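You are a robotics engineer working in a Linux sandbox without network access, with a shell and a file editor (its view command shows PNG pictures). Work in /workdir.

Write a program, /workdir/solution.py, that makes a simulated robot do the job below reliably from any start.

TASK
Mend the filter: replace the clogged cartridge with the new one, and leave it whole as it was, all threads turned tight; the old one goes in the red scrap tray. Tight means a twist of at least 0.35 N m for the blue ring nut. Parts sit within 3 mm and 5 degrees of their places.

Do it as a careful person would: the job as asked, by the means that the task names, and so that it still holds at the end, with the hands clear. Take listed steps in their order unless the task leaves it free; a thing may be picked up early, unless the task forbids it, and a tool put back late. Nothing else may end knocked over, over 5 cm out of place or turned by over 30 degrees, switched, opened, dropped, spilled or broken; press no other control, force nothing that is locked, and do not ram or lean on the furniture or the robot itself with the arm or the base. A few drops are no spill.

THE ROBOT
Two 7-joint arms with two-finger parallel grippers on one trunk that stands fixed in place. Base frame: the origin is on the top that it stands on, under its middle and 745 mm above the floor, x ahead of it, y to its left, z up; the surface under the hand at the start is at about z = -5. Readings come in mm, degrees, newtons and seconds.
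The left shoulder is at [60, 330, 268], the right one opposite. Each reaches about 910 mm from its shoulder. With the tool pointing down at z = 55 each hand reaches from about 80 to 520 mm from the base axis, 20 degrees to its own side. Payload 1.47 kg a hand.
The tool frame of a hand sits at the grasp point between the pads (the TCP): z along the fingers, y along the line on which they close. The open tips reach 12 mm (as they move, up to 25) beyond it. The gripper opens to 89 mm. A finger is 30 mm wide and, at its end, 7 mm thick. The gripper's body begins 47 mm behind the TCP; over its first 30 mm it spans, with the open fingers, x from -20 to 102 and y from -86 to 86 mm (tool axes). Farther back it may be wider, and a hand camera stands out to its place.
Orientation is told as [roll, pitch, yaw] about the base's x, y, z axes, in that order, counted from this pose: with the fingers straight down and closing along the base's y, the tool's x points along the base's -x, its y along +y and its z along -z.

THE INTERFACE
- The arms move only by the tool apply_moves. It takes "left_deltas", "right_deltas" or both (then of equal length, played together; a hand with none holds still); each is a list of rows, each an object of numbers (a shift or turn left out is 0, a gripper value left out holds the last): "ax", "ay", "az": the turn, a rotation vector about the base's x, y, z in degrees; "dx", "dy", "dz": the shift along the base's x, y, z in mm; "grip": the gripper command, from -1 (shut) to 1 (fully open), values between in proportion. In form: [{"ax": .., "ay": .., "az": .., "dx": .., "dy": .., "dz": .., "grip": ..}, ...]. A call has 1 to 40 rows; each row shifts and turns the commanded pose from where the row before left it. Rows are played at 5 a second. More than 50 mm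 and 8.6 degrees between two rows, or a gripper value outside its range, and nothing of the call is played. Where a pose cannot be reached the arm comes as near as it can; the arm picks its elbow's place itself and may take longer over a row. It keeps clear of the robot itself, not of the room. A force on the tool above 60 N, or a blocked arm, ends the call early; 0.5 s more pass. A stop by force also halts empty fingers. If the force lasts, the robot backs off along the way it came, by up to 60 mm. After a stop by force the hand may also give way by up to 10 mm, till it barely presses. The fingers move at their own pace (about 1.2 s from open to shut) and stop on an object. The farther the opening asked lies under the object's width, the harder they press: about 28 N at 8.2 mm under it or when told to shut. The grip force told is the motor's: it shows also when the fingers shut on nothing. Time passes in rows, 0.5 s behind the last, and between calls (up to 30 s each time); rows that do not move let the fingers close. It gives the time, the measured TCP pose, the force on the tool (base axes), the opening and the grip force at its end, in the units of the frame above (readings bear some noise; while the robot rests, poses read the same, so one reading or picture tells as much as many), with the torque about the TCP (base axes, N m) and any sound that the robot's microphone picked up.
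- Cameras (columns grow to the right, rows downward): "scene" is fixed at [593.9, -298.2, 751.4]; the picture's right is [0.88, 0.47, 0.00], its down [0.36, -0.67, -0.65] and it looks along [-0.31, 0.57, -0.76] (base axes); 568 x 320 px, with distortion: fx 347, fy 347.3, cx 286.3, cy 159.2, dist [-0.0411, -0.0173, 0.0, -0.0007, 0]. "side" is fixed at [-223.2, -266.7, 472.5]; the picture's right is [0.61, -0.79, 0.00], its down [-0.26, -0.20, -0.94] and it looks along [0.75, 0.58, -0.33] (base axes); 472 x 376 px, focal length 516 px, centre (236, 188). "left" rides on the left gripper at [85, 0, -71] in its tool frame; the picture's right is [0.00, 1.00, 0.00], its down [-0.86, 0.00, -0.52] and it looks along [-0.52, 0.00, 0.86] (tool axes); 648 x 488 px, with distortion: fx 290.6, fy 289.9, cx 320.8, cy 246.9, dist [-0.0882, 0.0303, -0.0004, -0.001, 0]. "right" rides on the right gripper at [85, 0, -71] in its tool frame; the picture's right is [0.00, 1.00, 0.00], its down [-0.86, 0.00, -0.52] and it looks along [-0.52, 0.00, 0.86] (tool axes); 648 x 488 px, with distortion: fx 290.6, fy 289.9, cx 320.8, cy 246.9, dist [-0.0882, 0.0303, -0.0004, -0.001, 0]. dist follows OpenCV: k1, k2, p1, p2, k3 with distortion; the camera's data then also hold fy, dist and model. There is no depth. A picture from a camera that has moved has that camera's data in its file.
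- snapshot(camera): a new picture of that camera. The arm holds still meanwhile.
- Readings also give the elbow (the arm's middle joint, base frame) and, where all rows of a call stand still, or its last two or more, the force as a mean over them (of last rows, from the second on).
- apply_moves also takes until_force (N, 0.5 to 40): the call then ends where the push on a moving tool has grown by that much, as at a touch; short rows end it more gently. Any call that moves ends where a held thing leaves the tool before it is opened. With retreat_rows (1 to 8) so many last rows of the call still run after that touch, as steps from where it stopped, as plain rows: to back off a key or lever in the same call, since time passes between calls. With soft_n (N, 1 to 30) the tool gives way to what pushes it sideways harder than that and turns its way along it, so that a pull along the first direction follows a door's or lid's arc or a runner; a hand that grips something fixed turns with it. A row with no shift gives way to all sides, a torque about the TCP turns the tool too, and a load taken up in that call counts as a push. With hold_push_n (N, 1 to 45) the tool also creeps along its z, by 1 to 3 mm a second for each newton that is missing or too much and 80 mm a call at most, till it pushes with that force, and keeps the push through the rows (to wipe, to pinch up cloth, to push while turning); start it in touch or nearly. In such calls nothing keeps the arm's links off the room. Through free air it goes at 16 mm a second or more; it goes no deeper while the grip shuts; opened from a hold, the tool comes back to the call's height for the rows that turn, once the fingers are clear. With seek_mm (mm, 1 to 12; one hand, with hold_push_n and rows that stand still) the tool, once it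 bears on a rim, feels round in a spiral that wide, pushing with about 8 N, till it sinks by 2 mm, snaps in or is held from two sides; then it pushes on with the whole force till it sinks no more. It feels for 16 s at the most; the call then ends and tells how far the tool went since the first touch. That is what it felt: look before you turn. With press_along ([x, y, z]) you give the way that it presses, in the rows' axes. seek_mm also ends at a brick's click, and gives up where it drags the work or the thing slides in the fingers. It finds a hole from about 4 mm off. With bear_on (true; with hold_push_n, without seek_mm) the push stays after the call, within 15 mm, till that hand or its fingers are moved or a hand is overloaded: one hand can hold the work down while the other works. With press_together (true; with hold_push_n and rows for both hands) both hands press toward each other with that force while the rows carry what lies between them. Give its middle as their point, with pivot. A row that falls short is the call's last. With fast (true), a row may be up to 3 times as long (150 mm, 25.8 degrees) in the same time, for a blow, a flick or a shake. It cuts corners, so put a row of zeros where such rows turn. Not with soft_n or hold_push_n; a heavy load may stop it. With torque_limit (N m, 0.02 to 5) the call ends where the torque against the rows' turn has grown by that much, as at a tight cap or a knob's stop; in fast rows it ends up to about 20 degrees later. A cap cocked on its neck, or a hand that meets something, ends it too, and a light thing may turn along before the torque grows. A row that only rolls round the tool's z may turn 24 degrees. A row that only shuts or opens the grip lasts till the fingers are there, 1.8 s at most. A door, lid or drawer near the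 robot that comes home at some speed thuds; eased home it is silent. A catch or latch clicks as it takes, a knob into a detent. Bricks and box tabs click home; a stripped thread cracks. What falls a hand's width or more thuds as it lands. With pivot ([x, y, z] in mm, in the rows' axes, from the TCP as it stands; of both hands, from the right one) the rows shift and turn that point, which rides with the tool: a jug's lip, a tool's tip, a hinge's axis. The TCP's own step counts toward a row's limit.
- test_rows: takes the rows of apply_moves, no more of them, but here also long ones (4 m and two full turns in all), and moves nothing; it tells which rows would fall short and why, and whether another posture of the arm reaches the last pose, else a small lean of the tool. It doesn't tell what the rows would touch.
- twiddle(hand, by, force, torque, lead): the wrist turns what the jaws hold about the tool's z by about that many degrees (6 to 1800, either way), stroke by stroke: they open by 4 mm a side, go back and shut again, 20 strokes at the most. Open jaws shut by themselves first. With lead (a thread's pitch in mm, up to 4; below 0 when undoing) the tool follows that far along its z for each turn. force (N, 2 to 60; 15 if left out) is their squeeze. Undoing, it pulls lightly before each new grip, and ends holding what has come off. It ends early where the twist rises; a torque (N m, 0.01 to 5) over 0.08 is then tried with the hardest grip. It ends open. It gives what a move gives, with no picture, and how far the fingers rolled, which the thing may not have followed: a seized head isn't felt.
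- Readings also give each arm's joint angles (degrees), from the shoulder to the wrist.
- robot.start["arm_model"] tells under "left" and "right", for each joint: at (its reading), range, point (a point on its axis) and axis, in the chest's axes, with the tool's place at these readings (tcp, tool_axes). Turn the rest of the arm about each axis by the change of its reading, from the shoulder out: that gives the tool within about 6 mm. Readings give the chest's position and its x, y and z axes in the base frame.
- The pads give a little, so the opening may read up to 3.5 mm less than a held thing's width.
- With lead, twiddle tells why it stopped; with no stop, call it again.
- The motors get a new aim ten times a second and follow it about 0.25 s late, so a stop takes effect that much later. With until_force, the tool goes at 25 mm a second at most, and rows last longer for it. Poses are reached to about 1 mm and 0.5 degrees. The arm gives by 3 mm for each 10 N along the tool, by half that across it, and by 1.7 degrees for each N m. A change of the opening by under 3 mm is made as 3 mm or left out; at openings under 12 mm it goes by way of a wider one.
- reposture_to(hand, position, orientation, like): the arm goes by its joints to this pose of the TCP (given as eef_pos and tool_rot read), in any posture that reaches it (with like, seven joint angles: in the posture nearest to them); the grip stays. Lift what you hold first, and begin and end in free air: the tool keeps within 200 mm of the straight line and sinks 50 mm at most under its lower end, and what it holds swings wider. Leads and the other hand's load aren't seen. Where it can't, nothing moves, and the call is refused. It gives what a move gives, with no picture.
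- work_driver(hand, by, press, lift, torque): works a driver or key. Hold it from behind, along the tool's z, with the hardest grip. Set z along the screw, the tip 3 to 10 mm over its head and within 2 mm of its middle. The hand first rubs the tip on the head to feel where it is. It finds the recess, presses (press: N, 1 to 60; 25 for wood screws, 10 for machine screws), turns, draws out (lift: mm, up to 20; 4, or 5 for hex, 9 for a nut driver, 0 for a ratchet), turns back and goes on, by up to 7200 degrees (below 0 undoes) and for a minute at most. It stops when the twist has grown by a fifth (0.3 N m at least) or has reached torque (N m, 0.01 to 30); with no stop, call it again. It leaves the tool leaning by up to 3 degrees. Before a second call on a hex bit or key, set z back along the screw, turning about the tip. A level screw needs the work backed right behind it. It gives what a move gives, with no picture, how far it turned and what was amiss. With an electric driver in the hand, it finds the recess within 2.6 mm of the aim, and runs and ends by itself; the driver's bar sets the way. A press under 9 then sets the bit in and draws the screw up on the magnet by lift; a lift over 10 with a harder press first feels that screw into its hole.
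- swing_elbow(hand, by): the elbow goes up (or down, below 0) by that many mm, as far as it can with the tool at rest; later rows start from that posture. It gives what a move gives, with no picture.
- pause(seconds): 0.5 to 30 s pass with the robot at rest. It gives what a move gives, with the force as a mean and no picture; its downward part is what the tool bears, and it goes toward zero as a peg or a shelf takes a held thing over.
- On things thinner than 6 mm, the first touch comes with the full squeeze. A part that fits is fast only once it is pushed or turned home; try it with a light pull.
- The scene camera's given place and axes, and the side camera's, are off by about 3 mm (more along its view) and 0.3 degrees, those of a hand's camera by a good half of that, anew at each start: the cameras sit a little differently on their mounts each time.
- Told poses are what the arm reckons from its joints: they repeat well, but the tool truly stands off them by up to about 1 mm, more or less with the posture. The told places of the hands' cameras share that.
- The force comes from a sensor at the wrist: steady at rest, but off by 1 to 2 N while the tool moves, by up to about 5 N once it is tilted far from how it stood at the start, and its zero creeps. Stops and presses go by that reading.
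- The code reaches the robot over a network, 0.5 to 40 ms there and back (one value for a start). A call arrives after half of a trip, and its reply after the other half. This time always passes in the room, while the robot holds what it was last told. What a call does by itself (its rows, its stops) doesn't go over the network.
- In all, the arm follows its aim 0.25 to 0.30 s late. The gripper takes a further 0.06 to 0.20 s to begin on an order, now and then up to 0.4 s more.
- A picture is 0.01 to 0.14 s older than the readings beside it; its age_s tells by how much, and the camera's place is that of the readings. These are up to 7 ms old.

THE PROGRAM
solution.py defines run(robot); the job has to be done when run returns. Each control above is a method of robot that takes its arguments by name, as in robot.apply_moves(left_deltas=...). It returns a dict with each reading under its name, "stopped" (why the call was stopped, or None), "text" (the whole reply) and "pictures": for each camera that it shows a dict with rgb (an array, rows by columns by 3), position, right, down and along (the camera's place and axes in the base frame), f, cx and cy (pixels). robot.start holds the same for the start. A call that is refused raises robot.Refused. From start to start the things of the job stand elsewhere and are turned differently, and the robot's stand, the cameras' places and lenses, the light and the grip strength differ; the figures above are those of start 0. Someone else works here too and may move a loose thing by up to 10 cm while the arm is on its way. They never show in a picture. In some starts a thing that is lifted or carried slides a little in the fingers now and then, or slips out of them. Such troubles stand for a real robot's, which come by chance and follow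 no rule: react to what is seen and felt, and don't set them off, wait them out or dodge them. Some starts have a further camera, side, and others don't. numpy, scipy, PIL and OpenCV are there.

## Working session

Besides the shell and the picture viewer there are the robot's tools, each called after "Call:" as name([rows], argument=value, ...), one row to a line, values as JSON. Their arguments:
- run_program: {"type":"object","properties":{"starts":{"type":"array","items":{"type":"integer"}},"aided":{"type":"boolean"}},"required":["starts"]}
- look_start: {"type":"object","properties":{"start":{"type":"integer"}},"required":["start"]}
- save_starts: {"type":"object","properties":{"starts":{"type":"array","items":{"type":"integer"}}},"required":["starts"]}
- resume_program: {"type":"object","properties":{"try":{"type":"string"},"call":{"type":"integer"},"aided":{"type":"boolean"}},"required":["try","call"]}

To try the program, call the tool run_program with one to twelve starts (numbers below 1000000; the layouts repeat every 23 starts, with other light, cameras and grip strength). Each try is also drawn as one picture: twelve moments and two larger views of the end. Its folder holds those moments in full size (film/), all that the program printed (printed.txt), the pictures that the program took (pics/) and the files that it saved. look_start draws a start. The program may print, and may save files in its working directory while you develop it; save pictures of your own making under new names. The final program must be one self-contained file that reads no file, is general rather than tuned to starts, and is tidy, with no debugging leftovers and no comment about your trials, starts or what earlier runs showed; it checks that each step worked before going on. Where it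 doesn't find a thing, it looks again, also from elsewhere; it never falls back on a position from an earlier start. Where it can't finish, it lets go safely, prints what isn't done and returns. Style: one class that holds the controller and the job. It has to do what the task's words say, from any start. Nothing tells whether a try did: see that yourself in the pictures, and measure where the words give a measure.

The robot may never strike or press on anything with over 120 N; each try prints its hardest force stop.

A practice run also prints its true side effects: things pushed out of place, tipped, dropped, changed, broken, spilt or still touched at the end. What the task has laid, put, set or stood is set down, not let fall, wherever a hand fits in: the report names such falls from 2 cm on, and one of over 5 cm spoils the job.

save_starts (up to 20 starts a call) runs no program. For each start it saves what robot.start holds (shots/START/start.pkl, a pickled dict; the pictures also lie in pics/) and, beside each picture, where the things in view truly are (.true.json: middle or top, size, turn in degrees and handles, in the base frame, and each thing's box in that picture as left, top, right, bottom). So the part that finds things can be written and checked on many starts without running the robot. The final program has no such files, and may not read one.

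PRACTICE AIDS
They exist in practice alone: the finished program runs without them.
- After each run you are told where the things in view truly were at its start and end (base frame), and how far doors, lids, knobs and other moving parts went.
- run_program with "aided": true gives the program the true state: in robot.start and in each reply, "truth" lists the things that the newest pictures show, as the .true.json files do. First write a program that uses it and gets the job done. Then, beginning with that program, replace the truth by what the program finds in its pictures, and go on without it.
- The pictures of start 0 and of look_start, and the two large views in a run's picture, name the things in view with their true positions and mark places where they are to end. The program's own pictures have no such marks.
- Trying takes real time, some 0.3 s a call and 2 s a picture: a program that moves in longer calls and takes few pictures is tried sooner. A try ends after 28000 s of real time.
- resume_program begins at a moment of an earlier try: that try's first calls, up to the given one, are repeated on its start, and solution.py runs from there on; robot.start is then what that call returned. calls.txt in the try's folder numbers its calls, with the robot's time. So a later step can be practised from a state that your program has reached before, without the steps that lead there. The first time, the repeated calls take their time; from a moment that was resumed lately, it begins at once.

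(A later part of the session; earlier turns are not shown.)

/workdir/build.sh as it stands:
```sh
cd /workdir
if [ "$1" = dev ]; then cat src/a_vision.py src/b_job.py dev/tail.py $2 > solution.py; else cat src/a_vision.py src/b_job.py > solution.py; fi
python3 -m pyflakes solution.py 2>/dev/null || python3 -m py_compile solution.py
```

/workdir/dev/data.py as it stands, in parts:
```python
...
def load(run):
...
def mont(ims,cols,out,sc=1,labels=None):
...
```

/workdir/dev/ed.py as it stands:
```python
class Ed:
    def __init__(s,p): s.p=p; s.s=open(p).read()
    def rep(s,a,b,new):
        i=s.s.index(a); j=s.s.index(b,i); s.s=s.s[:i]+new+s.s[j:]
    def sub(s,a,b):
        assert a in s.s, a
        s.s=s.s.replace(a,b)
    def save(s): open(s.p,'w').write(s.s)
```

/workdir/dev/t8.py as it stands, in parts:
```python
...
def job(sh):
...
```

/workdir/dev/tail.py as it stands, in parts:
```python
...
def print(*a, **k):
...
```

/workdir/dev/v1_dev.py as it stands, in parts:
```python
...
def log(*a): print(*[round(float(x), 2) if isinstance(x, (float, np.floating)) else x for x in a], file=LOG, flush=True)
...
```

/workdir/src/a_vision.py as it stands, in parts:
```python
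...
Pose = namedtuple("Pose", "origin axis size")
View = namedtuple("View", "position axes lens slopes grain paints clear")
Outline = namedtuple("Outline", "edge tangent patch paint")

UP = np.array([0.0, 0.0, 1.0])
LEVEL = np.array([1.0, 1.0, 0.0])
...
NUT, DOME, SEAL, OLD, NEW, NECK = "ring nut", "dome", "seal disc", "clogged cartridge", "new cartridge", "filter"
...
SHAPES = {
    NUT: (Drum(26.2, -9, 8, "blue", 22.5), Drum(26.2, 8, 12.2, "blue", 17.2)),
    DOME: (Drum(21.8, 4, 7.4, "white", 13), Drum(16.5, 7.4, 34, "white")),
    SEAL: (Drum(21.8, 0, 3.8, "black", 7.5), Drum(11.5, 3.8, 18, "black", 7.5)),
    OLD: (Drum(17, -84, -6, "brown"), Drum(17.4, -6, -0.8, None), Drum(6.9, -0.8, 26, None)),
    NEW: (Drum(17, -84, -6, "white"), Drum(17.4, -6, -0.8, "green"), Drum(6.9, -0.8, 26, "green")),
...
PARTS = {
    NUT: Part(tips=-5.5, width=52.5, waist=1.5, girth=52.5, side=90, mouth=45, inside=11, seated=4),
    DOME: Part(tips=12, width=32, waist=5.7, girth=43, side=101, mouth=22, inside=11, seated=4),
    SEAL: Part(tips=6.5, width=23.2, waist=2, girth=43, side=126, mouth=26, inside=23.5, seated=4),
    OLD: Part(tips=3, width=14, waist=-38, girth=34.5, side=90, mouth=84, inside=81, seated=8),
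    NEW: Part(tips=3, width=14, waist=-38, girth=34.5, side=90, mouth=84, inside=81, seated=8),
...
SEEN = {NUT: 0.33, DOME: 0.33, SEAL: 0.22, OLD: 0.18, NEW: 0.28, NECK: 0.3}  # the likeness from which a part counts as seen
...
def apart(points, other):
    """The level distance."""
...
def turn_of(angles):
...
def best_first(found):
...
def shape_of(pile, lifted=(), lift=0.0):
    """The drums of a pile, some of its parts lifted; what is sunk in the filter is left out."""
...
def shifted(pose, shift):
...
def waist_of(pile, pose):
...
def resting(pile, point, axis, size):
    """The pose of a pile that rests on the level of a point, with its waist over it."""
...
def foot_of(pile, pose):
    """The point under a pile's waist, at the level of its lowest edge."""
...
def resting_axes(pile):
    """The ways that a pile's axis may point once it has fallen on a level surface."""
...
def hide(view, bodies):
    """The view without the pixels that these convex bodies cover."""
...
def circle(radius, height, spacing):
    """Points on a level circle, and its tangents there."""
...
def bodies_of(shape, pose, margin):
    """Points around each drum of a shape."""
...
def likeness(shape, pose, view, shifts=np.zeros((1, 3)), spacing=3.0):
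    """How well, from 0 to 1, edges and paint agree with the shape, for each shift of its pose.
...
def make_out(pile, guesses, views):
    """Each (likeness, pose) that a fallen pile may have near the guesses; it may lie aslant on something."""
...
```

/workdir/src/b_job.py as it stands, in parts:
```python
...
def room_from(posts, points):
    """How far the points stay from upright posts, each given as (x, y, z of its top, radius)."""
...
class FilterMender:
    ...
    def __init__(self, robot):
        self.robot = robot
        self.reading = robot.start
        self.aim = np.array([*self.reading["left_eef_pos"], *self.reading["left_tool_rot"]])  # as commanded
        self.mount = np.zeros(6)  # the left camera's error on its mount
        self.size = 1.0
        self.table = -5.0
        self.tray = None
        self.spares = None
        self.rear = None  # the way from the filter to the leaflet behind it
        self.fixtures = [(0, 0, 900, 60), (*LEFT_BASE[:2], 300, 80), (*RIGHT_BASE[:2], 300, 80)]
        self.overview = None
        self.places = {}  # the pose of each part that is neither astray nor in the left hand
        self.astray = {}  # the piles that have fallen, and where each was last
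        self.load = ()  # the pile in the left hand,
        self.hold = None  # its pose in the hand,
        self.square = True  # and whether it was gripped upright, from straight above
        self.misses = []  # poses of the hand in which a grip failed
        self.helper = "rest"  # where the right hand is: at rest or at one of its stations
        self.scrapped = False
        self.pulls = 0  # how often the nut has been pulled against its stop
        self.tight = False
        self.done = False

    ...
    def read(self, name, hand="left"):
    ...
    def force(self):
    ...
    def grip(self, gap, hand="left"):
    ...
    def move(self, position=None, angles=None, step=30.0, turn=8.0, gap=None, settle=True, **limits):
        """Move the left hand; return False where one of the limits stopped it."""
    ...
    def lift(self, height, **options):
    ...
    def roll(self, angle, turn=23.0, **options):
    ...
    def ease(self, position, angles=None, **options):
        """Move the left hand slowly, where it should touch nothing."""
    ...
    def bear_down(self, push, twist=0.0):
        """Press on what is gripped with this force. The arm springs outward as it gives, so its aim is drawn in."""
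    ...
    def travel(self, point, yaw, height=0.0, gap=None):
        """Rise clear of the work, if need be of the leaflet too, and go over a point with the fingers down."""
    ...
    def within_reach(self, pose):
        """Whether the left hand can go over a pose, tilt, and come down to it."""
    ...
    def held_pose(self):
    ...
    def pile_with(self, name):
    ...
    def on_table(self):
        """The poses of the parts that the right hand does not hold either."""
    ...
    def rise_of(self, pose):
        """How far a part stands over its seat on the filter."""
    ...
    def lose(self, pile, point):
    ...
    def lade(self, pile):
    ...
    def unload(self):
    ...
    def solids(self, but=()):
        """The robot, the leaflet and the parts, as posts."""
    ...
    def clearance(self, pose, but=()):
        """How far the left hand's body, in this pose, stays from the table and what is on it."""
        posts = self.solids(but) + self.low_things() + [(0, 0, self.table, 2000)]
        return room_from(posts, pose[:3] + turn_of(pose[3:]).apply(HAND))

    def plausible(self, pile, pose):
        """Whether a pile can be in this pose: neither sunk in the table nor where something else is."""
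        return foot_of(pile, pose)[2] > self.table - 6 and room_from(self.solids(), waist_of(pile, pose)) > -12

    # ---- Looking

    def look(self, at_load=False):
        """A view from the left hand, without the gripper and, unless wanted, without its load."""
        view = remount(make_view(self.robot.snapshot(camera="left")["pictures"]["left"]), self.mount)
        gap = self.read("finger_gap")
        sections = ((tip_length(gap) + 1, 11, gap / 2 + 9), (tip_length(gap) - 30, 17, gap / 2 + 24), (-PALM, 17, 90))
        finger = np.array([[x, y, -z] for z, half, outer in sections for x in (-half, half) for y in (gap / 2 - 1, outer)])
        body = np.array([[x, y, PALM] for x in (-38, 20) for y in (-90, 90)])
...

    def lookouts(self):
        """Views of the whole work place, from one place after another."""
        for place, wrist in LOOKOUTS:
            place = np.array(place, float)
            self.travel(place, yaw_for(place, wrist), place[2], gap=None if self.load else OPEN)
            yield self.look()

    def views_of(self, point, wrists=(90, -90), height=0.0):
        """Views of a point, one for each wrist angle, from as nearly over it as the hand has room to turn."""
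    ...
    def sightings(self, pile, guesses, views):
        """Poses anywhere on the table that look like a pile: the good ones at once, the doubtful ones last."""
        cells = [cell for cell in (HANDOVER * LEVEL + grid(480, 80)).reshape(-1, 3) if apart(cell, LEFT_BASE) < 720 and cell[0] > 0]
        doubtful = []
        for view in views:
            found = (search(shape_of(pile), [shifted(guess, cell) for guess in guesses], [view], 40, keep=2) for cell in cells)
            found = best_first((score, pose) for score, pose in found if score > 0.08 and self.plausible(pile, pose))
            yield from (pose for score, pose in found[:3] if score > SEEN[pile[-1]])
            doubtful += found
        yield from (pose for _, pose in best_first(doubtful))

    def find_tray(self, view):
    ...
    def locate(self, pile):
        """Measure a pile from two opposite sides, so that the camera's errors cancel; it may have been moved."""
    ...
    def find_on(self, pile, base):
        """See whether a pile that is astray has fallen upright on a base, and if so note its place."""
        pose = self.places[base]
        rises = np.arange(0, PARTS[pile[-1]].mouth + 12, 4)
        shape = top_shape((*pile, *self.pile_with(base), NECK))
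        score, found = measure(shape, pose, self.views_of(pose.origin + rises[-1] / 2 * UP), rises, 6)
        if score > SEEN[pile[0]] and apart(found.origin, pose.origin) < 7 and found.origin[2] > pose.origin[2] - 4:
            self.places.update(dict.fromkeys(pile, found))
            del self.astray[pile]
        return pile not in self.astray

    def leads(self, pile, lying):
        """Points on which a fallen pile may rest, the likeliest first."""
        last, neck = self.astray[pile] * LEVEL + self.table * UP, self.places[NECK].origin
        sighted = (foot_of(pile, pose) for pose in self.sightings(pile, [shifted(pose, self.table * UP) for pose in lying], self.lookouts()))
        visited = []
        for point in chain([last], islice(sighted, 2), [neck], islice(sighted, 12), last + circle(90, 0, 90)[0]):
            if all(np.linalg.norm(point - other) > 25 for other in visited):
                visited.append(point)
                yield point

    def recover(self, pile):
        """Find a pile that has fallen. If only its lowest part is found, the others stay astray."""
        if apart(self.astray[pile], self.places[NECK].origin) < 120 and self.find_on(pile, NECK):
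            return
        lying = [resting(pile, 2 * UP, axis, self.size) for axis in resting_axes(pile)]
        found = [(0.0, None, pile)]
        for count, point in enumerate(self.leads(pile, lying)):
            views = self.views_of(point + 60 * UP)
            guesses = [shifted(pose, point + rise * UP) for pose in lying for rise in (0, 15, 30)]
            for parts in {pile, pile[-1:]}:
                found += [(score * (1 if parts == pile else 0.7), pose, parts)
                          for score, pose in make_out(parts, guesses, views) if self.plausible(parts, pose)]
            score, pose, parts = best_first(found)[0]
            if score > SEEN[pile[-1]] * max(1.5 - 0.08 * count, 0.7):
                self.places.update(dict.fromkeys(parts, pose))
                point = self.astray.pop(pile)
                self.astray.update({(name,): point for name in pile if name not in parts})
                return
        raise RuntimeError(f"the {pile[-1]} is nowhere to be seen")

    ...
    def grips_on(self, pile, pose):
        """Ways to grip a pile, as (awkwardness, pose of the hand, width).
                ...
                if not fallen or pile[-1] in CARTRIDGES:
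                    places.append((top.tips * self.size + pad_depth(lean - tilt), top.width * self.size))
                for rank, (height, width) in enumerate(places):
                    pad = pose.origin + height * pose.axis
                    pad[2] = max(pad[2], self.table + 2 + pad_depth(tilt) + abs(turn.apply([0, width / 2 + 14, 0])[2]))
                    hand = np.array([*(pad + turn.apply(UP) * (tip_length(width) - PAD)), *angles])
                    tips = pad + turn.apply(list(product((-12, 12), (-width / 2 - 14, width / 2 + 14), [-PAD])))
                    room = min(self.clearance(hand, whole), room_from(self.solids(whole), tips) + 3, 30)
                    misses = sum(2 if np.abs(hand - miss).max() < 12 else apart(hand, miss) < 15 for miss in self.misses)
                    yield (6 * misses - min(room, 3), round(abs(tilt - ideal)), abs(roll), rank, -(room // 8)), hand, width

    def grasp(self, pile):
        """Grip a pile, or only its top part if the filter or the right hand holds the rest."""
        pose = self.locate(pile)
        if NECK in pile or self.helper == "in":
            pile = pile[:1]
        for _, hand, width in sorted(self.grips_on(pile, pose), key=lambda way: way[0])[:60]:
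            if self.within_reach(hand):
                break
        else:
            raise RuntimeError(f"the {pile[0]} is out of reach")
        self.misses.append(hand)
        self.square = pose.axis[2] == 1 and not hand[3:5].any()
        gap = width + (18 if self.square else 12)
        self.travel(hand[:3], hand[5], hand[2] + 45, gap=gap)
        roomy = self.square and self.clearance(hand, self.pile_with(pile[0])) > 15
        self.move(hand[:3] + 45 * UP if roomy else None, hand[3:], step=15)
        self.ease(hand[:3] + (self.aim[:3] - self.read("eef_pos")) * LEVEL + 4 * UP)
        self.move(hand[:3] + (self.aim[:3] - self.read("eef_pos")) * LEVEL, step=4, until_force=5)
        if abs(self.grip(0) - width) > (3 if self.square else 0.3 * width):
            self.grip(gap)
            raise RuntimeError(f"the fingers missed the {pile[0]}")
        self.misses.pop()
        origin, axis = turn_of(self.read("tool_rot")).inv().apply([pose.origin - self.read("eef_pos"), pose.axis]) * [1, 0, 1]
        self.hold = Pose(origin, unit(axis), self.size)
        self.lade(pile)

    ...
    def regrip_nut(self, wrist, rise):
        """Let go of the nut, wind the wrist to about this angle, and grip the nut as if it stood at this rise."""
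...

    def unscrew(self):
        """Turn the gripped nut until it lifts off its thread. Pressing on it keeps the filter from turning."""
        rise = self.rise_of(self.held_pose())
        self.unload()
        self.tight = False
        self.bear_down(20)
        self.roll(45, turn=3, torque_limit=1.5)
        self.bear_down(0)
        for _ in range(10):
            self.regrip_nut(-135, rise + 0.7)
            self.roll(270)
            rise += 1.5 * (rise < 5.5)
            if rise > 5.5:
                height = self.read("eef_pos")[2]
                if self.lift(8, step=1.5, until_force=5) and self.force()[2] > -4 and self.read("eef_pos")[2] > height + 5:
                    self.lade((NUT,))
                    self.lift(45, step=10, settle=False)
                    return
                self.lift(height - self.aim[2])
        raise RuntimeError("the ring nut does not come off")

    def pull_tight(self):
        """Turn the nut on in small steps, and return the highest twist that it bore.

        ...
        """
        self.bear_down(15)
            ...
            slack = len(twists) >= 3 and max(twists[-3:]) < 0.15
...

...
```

```bash
cd /workdir && cat dev/data.py dev/t8.py dev/t11.py && python3 - <<'E'
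import sys; sys.path.insert(0,'dev')
import pickle
S=pickle.load(open('runs/022_start27/shots.pkl','rb'))
for s in S:
    if 'recover' in s['tag']: print(s['n'], s['tag'], [round(x) for x in s['read']['left_eef_pos']], list(s['astray']))
E
```

```text
import pickle, cv2, numpy as np, glob
def load(run):
    S=pickle.load(open(f'/workdir/runs/{run}/shots.pkl','rb'))
    for s in S:
        s['pic']=dict(s['pic']); s['pic']['rgb']=cv2.imdecode(s['pic']['rgb'],1)[...,::-1].copy()
        s['T']={t['name']:t for t in (s['truth'] or [])}
    return S
def get(S,tag,i=0): return [s for s in S if s['tag']==tag][i]
def mont(ims,cols,out,sc=1,labels=None):
    o=[]
    for i,im in enumerate(ims):
        im=cv2.resize(np.ascontiguousarray(im[...,::-1]),None,fx=sc,fy=sc,interpolation=cv2.INTER_CUBIC if sc>1 else cv2.INTER_AREA)
        if labels:
            cv2.putText(im,labels[i],(3,14),0,0.45,(0,0,0),3); cv2.putText(im,labels[i],(3,14),0,0.45,(0,255,255),1)
        o.append(im)
    H=max(i.shape[0] for i in o); W=max(i.shape[1] for i in o)
    o=[cv2.copyMakeBorder(i,0,H-i.shape[0],0,W-i.shape[1],0) for i in o]
    while len(o)%cols: o.append(o[0]*0)
    cv2.imwrite(out,np.vstack([np.hstack(o[i:i+cols]) for i in range(0,len(o),cols)]))
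# new measure()/hold check on old two-view data
import sys,time,os
sys.path.insert(0,'dev')
from data import *
exec(open('src/a_vision.py').read()+open('src/b_job.py').read())
np.set_printoptions(precision=1,suppress=True)
TN = {NUT: ('blue ring nut',1.5), DOME: ('white filter dome',20), SEAL: ('black seal disc',9), OLD: (OLD,-29), NEW: (NEW,-29), NECK:('limescale filter',-59)}
class R:
    def __init__(s,sh): s.start=sh['read']; s.sh=sh
    def snapshot(s,camera): return {'pictures':{'left':s.sh['pic']}}
def job(sh):
    j=FilterMender(R(sh)); j.mount=sh['mount']; j.size=sh['size']; j.table=sh['table']; j.load=sh['load']; j.hold=sh['hold'] and Pose(*sh['hold']); return j
if __name__=='__main__':
  import collections
  res=collections.defaultdict(list)
  for r in ['015_start%d'%k for k in (24,26,27,28,29,30,31,32,33)]:
    S=load(r); L=[s for s in S if 'locate/views' in s['tag']]; z0=None
    for a,b in zip(L[::2],L[1::2]):
        c=(np.array(a['read']['left_eef_pos'])+b['read']['left_eef_pos'])/2
        pile,p=min(a['piles'].items(),key=lambda kv:np.linalg.norm((kv[1][0]-c)*[1,1,.05])); p=Pose(*p)._replace(axis=UP)
        n,h=TN[pile[0]]
        if n not in b['T'] or b['T'][n]['tilt']>5: continue
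        t=np.array(b['T'][n]['centre'])-h*p.size*UP
        if apart(t,p.origin)>10: continue
        sc,q=measure(top_shape(pile),p,[job(a).look(),job(b).look()],range(-16,17,4),15)
        if z0 is None: z0=p.origin[2]-t[2]
        res[pile[0],len(pile)>1].append([sc,*(q.origin-t-z0*UP)])
    out=[]
    for s in S:
        if 'recheck' in s['tag']:
            j=job(s); h=j.hold; v=j.look(True); turn=turn_of(j.read('tool_rot')).inv(); v=v._replace(position=turn.apply(v.position-j.read('eef_pos')),axes=turn.apply(v.axes))
            sl=np.arange(-20,20.1,.5)[:,None]*UP; sc=likeness(shape_of(j.load),h,v,sl); out.append('%s %.1f/%.2f'%(j.load[0][0],sl[sc.argmax(),2],sc.max()))
    print(r[-2:],*out,sep=' | ')
  for k,v in res.items():
    v=np.array(v); print(k,len(v),'score min %.2f med %.2f'%(v[:,0].min(),np.median(v[:,0])),'mean',v[:,1:].mean(0),'sd',v[:,1:].std(0),'max',np.abs(v[:,1:]).max(0))
# make_out at the true place on stored recover views: t11.py run n1 n2 pile...
exec(open('dev/t8.py').read().split("if __name__")[0])
S={s['n']:s for s in load(sys.argv[1])}; a,b=S[int(sys.argv[2])],S[int(sys.argv[3])]
pile=tuple(globals()[x] for x in sys.argv[4:]); j=job(a); t=a['T'][TN[pile[-1]][0]]; print(t['centre'],t['tilt'],t['yaw'])
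lying=[resting(pile,2*UP,ax,j.size) for ax in resting_axes(pile)]; pt=np.array(t['centre'])*LEVEL+j.table*UP
for parts in {pile,pile[-1:]}:
    t0=time.time(); r=make_out(parts,[shifted(p,pt+k*UP) for p in lying for k in (0,15,30)],[job(a).look(),job(b).look()])
    print(parts,round(time.time()-t0),[(round(float(s),2),waist_of(pile,p).round(),p.axis) for s,p in best_first(r)[:3]])
162 recover/recover/find_on/views_of [378, 68, 240] [('clogged cartridge',)]
165 recover/recover/find_on/views_of [379, 69, 241] [('clogged cartridge',)]
187 recover/recover/find_on/views_of [379, 68, 238] [('clogged cartridge',)]
190 recover/recover/find_on/views_of [379, 68, 238] [('clogged cartridge',)]
192 recover/recover/views_of [381, 68, 183] [('clogged cartridge',)]
195 recover/recover/views_of [381, 68, 183] [('clogged cartridge',)]
197 recover/recover/leads/sightings/lookouts [266, 149, 449] [('clogged cartridge',)]
199 recover/recover/views_of [316, 254, 185] [('clogged cartridge',)]
202 recover/recover/views_of [315, 254, 184] [('clogged cartridge',)]
204 recover/recover/views_of [222, 114, 185] [('clogged cartridge',)]
207 recover/recover/views_of [222, 114, 185] [('clogged cartridge',)]
209 recover/recover/views_of [379, 69, 255] [('clogged cartridge',)]
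214 recover/recover/views_of [379, 69, 254] [('clogged cartridge',)]
216 recover/recover/leads/sightings/lookouts [370, -70, 400] [('clogged cartridge',)]
218 recover/recover/views_of [306, 151, 186] [('clogged cartridge',)]
221 recover/recover/views_of [306, 151, 185] [('clogged cartridge',)]
370 recover/recover/views_of [326, 236, 186] [('clogged cartridge',)]
373 recover/recover/views_of [326, 236, 186] [('clogged cartridge',)]
375 recover/recover/leads/sightings/lookouts [267, 150, 451] [('clogged cartridge',)]
377 recover/recover/views_of [224, 114, 187] [('clogged cartridge',)]
380 recover/recover/views_of [224, 115, 186] [('clogged cartridge',)]
382 recover/recover/views_of [382, 70, 256] [('clogged cartridge',)]
385 recover/recover/views_of [382, 70, 257] [('clogged cartridge',)]
387 recover/recover/views_of [290, 187, 186] [('clogged cartridge',)]
390 recover/recover/views_of [290, 187, 186] [('clogged cartridge',)]
```

```bash
cd /workdir && python3 - <<'E'
exec(open('dev/t8.py').read().split("if __name__")[0])
S={s['n']:s for s in load('022_start27')}
ims=[]
for n in (197,199):
    ims.append(S[n]['pic']['rgb'])
for n in (197,199):
    v=job(S[n]).look(); ims.append(np.dstack([(v.paints['brown']*255).astype(np.uint8)]*3))
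mont(ims,2,'v.png',0.9)
E
```

```text
(no output)
```

View /workdir/v.png

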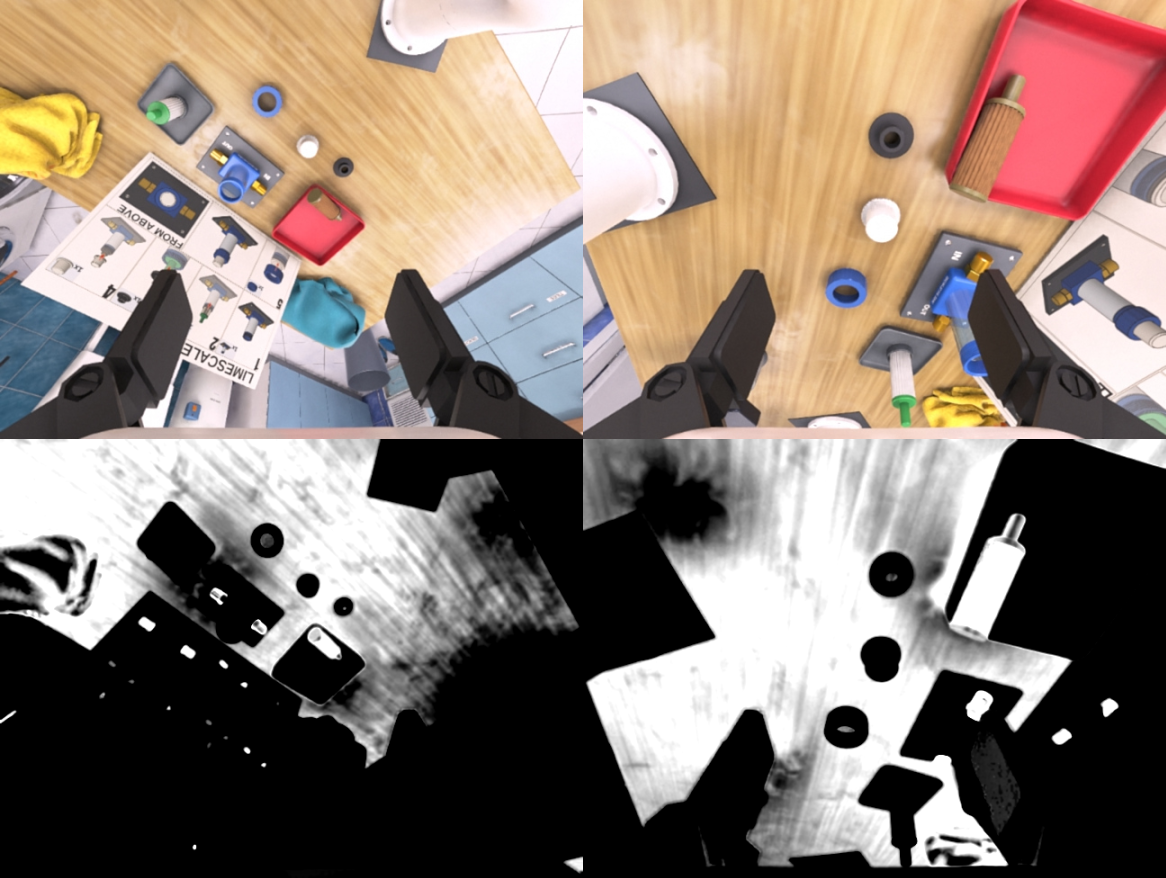

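```bash
cd /workdir && python3 - <<'E'
import re,glob,numpy as np,collections
from numpy import array
res=collections.defaultdict(list)
for f in sorted(glob.glob('runs/02[0-2]_*/log.txt')):
    T={}
    pend=[]
    for l in open(f):
        m=re.match(r'\s+true (.*?) (\[.*\])',l)
        if m: T[m[1]]=eval(m[2])
        m=re.match(r'\s+make_out (\(.*?\)) \((\d\.\d+), array\((\[.*?\])\), array\((\[.*?\])\)',l)
        if m:
            pile=eval(m[1]); w=np.array(eval(m[3])); key=[k for k in T if pile[-1] in k]
            t=T[key[0]]; ok=np.linalg.norm(w[:2]-t[:2])<22
            res[pile,bool(ok)].append((float(m[2]),int(w[2])))
for k,v in sorted(res.items()):
    v=sorted(v,reverse=not k[1]); print(k,len(v),v[:14])
E
```

```text
(('clogged cartridge',), False) 38 [(0.23, 59), (0.22, 57), (0.17, 73), (0.17, 30), (0.16, 76), (0.16, 65), (0.15, 61), (0.15, 55), (0.14, 62), (0.14, 51), (0.13, 59), (0.13, 57), (0.12, 59), (0.12, 43)]
(('clogged cartridge',), True) 12 [(0.0, 131), (0.15, 24), (0.21, 19), (0.25, 14), (0.25, 20), (0.27, 12), (0.27, 19), (0.28, 18), (0.29, 19), (0.31, 19), (0.36, 20), (0.42, 16)]
(('dome',), False) 27 [(0.33, 13), (0.3, 13), (0.27, 4), (0.24, 21), (0.2, 156), (0.2, 11), (0.2, -1), (0.19, 158), (0.19, 13), (0.17, 157), (0.17, 17), (0.17, 14), (0.16, 155), (0.14, 24)]
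(('dome',), True) 21 [(0.32, -1), (0.4, 19), (0.44, 20), (0.46, 20), (0.47, 25), (0.48, 18), (0.48, 24), (0.49, 21), (0.51, 20), (0.54, 19), (0.55, 1), (0.56, 21), (0.57, 0), (0.6, 24)]
(('new cartridge',), False) 40 [(0.05, 14), (0.03, 44), (0.02, 45), (0.02, 44), (0.02, 44), (0.02, 43), (0.02, 43), (0.02, 35), (0.02, 34), (0.02, 33), (0.02, 32), (0.02, 30), (0.02, 30), (0.02, 29)]
(('new cartridge',), True) 2 [(0.49, 18), (0.56, 14)]
(('ring nut',), False) 7 [(0.52, 9), (0.5, 8), (0.5, 8), (0.49, 8), (0.3, 23), (0.25, 18), (0.0, 77)]
(('ring nut',), True) 11 [(0.24, 18), (0.5, 7), (0.5, 8), (0.51, 9), (0.51, 22), (0.51, 25), (0.52, 23), (0.52, 26), (0.56, 8), (0.65, 3), (0.73, 10)]
(('seal disc',), False) 77 [(0.66, 7), (0.45, 0), (0.43, -1), (0.25, 4), (0.22, 3), (0.2, 3), (0.18, 41), (0.18, 19), (0.16, 12), (0.15, 3), (0.15, 2), (0.14, 41), (0.13, 13), (0.1, 59)]
(('seal disc',), True) 16 [(0.11, 32), (0.17, 21), (0.2, 13), (0.36, 1), (0.47, -1), (0.49, -1), (0.5, -1), (0.5, 13), (0.51, 16), (0.51, 16), (0.55, 15), (0.57, 13), (0.58, 11), (0.6, -1)]
(('seal disc', 'clogged cartridge'), False) 16 [(0.04, 34), (0.04, 28), (0.03, 146), (0.03, 58), (0.03, 32), (0.02, 55), (0.01, 59), (0.01, 44), (0.0, 196), (0.0, 164), (0.0, 53), (0.0, 50), (0.0, 46), (0.0, 29)]
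(('seal disc', 'clogged cartridge'), True) 25 [(0.12, 9), (0.14, 38), (0.16, 44), (0.2, 28), (0.25, 18), (0.27, 12), (0.28, 12), (0.28, 18), (0.29, 18), (0.29, 18), (0.31, 18), (0.32, 16), (0.32, 17), (0.32, 18)]
```

```bash
cd /workdir && nproc && cat > dev/t12.py <<'E'
exec(open('dev/t8.py').read().split("if __name__")[0])
S={s['n']:s for s in load('022_start27')}
def prep(sh):
    j=job(sh); j.places={k:Pose(*v) for k,v in sh['places'].items()}; return j
def known(j): return [b for n,p in j.on_table().items() for b in bodies_of(shape_of((n,)),p,2)]
pile=(OLD,)
for a,b,pt in ((199,202,(316,254)),(199,202,(430,290)),(218,221,(285,150)),(204,207,(215,100))):
  for mode in (0,1,2):
    vs=[]
    for n in (a,b):
        j=prep(S[n]); v=j.look()
        if mode==1: v=hide(v,known(j))
        if mode==2: v=v._replace(grain=v.grain*hide(v,known(j)).clear[...,None])
        vs.append(v)
    lying=[resting(pile,2*UP,ax,j.size) for ax in resting_axes(pile)]; p=np.array([*pt,j.table])
    r=make_out(pile,[shifted(q,p+k*UP) for q in lying for k in (0,15,30)],vs)
    print(a,mode,[(round(float(s),2),waist_of(pile,q).round(),q.axis) for s,q in best_first(r)[:2]])
for mode in (0,2):
    j=prep(S[197]); v=j.look()
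    if mode==2: v=v._replace(grain=v.grain*hide(v,known(j)).clear[...,None])
    for rises in ((0,),(0,18)):
        t0=time.time()
        r=list(islice(j.sightings(pile,[shifted(q,(j.table+k)*UP) for q in lying for k in rises],[v]),8))
        print(mode,rises,round(time.time()-t0),[(round(float(likeness(shape_of(pile),q,v)[0]),2),waist_of(pile,q).round()) for q in r])
E
python3 dev/t12.py | sed 's/array//g'
```

```text
2
199 0 [(0.16, ([311., 236.,  48.]), ([0.2, 0. , 1. ])), (0.14, ([327., 253.,  57.]), ([-0.1, -0.3,  1. ]))]
199 1 [(0.1, ([334., 224.,  36.]), ([-0.7, -0.7,  0.1])), (0.09, ([315., 238.,  43.]), ([0., 0., 1.]))]
199 2 [(0.08, ([376., 201.,  35.]), ([-0.9,  0.5,  0. ])), (0.05, ([328., 254.,  53.]), ([-0.1, -0.3,  0.9]))]
199 0 [(0.47, ([420., 253.,  30.]), ([ 0.6,  0.7, -0.4])), (0.47, ([420., 253.,  30.]), ([ 0.6,  0.7, -0.4]))]
199 1 [(0.47, ([420., 253.,  30.]), ([ 0.6,  0.7, -0.4])), (0.47, ([420., 253.,  30.]), ([ 0.6,  0.7, -0.4]))]
199 2 [(0.47, ([420., 253.,  30.]), ([ 0.6,  0.7, -0.4])), (0.47, ([420., 253.,  30.]), ([ 0.6,  0.7, -0.4]))]
218 0 [(0.24, ([271., 149.,  77.]), ([0.5, 0.1, 0.9])), (0.17, ([273., 141.,  73.]), ([0.4, 0.3, 0.9]))]
218 1 [(0.1, ([287., 162.,  71.]), ([ 0.1, -0.2,  1. ])), (0.05, ([264., 135.,  39.]), ([-0.5, -0.9,  0.2]))]
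218 2 [(0.05, ([288., 163.,  70.]), ([ 0.1, -0.2,  1. ])), (0.05, ([290., 166.,  72.]), ([-0. , -0.4,  0.9]))]
204 0 [(0.15, ([204.,  91.,  54.]), ([ 0.8,  0.5, -0.2])), (0.06, ([224.,  88.,  45.]), ([0.5, 0.8, 0.3]))]
204 1 [(0.07, ([249., 134.,  33.]), ([-0.5, -0.8,  0. ])), (0.06, ([249., 134.,  32.]), ([-0.5, -0.8,  0. ]))]
204 2 [(0.0, ([208.,  95.,  79.]), ([-0.2, -0.2,  1. ])), (0.0, ([208.,  95.,  77.]), ([-0.2, -0.2,  1. ]))]
0 (0,) 12 [(0.47, ([315., 254.,  46.])), (0.31, ([222., 114.,  46.])), (0.32, ([222., 114.,  46.])), (0.47, ([315., 254.,  46.])), (0.31, ([222., 114.,  46.])), (0.32, ([222., 114.,  46.])), (0.3, ([288., 188.,  46.])), (0.28, ([ 275., -379.,   18.]))]
0 (0, 18) 24 [(0.47, ([315., 254.,  46.])), (0.47, ([310., 250.,  64.])), (0.36, ([222., 117.,  64.])), (0.47, ([315., 254.,  46.])), (0.47, ([310., 250.,  64.])), (0.36, ([222., 117.,  64.])), (0.35, ([284., 186.,  64.])), (0.34, ([222., 114.,  64.]))]
2 (0,) 13 [(0.28, ([ 275., -379.,   18.])), (0.28, ([428., 266.,  18.])), (0.27, ([220., 118.,  46.])), (0.28, ([ 275., -379.,   18.])), (0.28, ([428., 266.,  18.])), (0.27, ([220., 118.,  46.])), (0.26, ([220., 118.,  46.])), (0.23, ([ 251., -138.,   18.]))]
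2 (0, 18) 25 [(0.28, ([ 275., -379.,   18.])), (0.28, ([428., 266.,  18.])), (0.28, ([220., 118.,  64.])), (0.28, ([ 275., -379.,   18.])), (0.28, ([428., 266.,  18.])), (0.28, ([220., 118.,  64.])), (0.27, ([219., 118.,  64.])), (0.25, ([ 248., -129.,   36.]))]
```

```bash
cd /workdir && cp src/b_job.py old/b_job_v2b.py && python3 - <<'E'
exec(open('dev/ed.py').read())
e=Ed('src/b_job.py')
e.rep('    def plausible(self, pile, pose):','    # ---- Looking','''    def misses_at(self, point):
        return sum(np.linalg.norm(point - miss.waist) < 25 for miss in self.misses)

    def credit(self, pile, pose):
        """How much a sighting counts: nothing in the table or in another thing, and less for each grip that failed there."""
        waist = waist_of(pile, pose)
        possible = foot_of(pile, pose)[2] > self.table - 6 and room_from(self.solids(), waist) > -12
        return possible * 0.85 ** self.misses_at(waist)

''')
e.sub('''            found = best_first((score, pose) for score, pose in found if score > 0.08 and self.plausible(pile, pose))
            yield from (pose for score, pose in found[:3] if score > SEEN[pile[-1]])
            doubtful += found
        yield from (pose for _, pose in best_first(doubtful))
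''','''            found = best_first((score * self.credit(pile, pose), pose) for score, pose in found)
            yield from (pose for score, pose in found[:3] if score > SEEN[pile[-1]])
            doubtful += found
        yield from (pose for score, pose in best_first(doubtful) if score > 0.08)
''')
e.sub('''    def lookouts(self):''','''    def muted(self, view):
        """The view with fainter edges on the parts whose places are known."""
        known = [body for name, pose in self.on_table().items() for body in bodies_of(SHAPES[name], pose, 2)]
        return view._replace(grain=view.grain * (0.4 + 0.6 * hide(view, known).clear[..., None]))

    def lookouts(self):''')
e.sub("rises = np.arange(0, PARTS[pile[-1]].mouth + 12, 4)","rises = np.arange(0, min(PARTS[pile[-1]].mouth, 45) + 12, 4)")
e.sub('''        sighted = (foot_of(pile, pose) for pose in self.sightings(pile, [shifted(pose, self.table * UP) for pose in lying], self.lookouts()))
        visited = []
        for point in chain([last], islice(sighted, 2), [neck], islice(sighted, 12), last + circle(90, 0, 90)[0]):''',
'''        guesses = [shifted(pose, self.table * UP) for pose in lying]
        sighted = (foot_of(pile, pose) for pose in self.sightings(pile, guesses, map(self.muted, self.lookouts())))
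        tray, visited = self.tray * LEVEL + self.table * UP, []
        for point in chain([last], islice(sighted, 2), [neck, tray], islice(sighted, 12), last + circle(90, 0, 90)[0]):''')
e.sub("            views = self.views_of(point + 60 * UP)\n","            views = [self.muted(view) for view in self.views_of(point + 60 * UP)]\n")
e.sub('''                found += [(score * (1 if parts == pile else 0.7), pose, parts)
                          for score, pose in make_out(parts, guesses, views) if self.plausible(parts, pose)]''',
'''                found += [(score * self.credit(parts, pose) * (1 if parts == pile else 0.7), pose, parts)
                          for score, pose in make_out(parts, guesses, views)]''')
e.sub("misses = sum(2 if np.abs(hand - miss).max() < 12 else apart(hand, miss) < 15 for miss in self.misses)",
      "misses = sum(2 if np.abs(hand - miss.hand).max() < 12 else apart(hand, miss.hand) < 15 for miss in self.misses)")
e.sub("        self.misses = []  # poses of the hand in which a grip failed\n","        self.misses = []  # the grips that failed\n")
e.rep('    def grasp(self, pile):','        origin, axis = turn_of(self.read("tool_rot")).inv().apply([pose.origin','''    def close_on(self, pile, hand, width):
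        """Bring the open hand from above into this pose, and shut it on a pile that is this wide."""
        gap = width + (18 if self.square else 12)
        self.travel(hand[:3], hand[5], hand[2] + 45, gap=gap)
        roomy = self.square and self.clearance(hand, self.pile_with(pile[0])) > 15
        self.move(hand[:3] + 45 * UP if roomy else None, hand[3:], step=15)
        self.ease(hand[:3] + (self.aim[:3] - self.read("eef_pos")) * LEVEL + 4 * UP)
        self.move(hand[:3] + (self.aim[:3] - self.read("eef_pos")) * LEVEL, step=4, until_force=5)
        if abs(self.grip(0) - width) > (3 if self.square else 0.3 * width):
            self.grip(gap)
            raise RuntimeError(f"the fingers missed the {pile[0]}")

    def grasp(self, pile):
        """Grip a pile, or only its top part if the filter or the right hand holds the rest."""
        pose = self.locate(pile)
        loose = NECK not in pile and self.helper != "in"
        pile = pile if loose else pile[:1]
        for _, hand, width in sorted(self.grips_on(pile, pose), key=lambda way: way[0])[:60]:
            if self.within_reach(hand):
                break
        else:
            raise RuntimeError(f"the {pile[0]} is out of reach")
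        self.square = pose.axis[2] == 1 and not hand[3:5].any()
        try:
            self.close_on(pile, hand, width)
        except RuntimeError:
            waist = waist_of(pile, pose)
            self.misses.append(Miss(hand, waist))
            if loose and self.misses_at(waist) > 1:
                self.lose(pile, waist)
            raise
''')
e.rep('    def unscrew(self):','    def pull_tight(self):','''    def nut_comes_off(self):
        """Pull lightly on the gripped nut, and lift it off if it is free."""
        height = self.read("eef_pos")[2]
        free = self.lift(8, step=1.5, until_force=5) and self.force()[2] > -4 and self.read("eef_pos")[2] > height + 5
        if free:
            self.lade((NUT,))
        self.lift(45 if free else height - self.aim[2], step=10)
        return free

    def unscrew(self):
        """Turn the gripped nut until it lifts off. While it is stiff, pressing on it keeps the filter from turning."""
        rise, stiff = self.rise_of(self.held_pose()), True
        self.unload()
        self.tight = False
        for _ in range(14):
            if rise > PARTS[NUT].seated and self.nut_comes_off():
                return
            if stiff:
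                self.bear_down(20)
                self.roll(45, turn=3, torque_limit=1.5)
                self.bear_down(0)
            self.regrip_nut(-135, rise + 0.7)
            stiff = not self.roll(270, turn=12, torque_limit=0.25)
            rise += 1.5 * (rise < 5.5 and not stiff)
        raise RuntimeError("the ring nut does not come off")

''')
e.save()
e=Ed('src/a_vision.py')
e.sub('Outline = namedtuple("Outline", "edge tangent patch paint")\n','Outline = namedtuple("Outline", "edge tangent patch paint")\nMiss = namedtuple("Miss", "hand waist")\n')
e.save()
E
grep -n plausible src/* dev/tail.py; ./build.sh; grep -n "def credit" -B6 -A10 src/b_job.py
```

```text
297-        posts = self.solids(but) + self.low_things() + [(0, 0, self.table, 2000)]
298-        return room_from(posts, pose[:3] + turn_of(pose[3:]).apply(HAND))
299-
300-    def misses_at(self, point):
301-        return sum(np.linalg.norm(point - miss.waist) < 25 for miss in self.misses)
302-
303:    def credit(self, pile, pose):
304-        """How much a sighting counts: nothing in the table or in another thing, and less for each grip that failed there."""
305-        waist = waist_of(pile, pose)
306-        possible = foot_of(pile, pose)[2] > self.table - 6 and room_from(self.solids(), waist) > -12
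307-        return possible * 0.85 ** self.misses_at(waist)
308-
309-    # ---- Looking
310-
311-    def look(self, at_load=False):
312-        """A view from the left hand, without the gripper and, unless wanted, without its load."""
313-        view = remount(make_view(self.robot.snapshot(camera="left")["pictures"]["left"]), self.mount)
```

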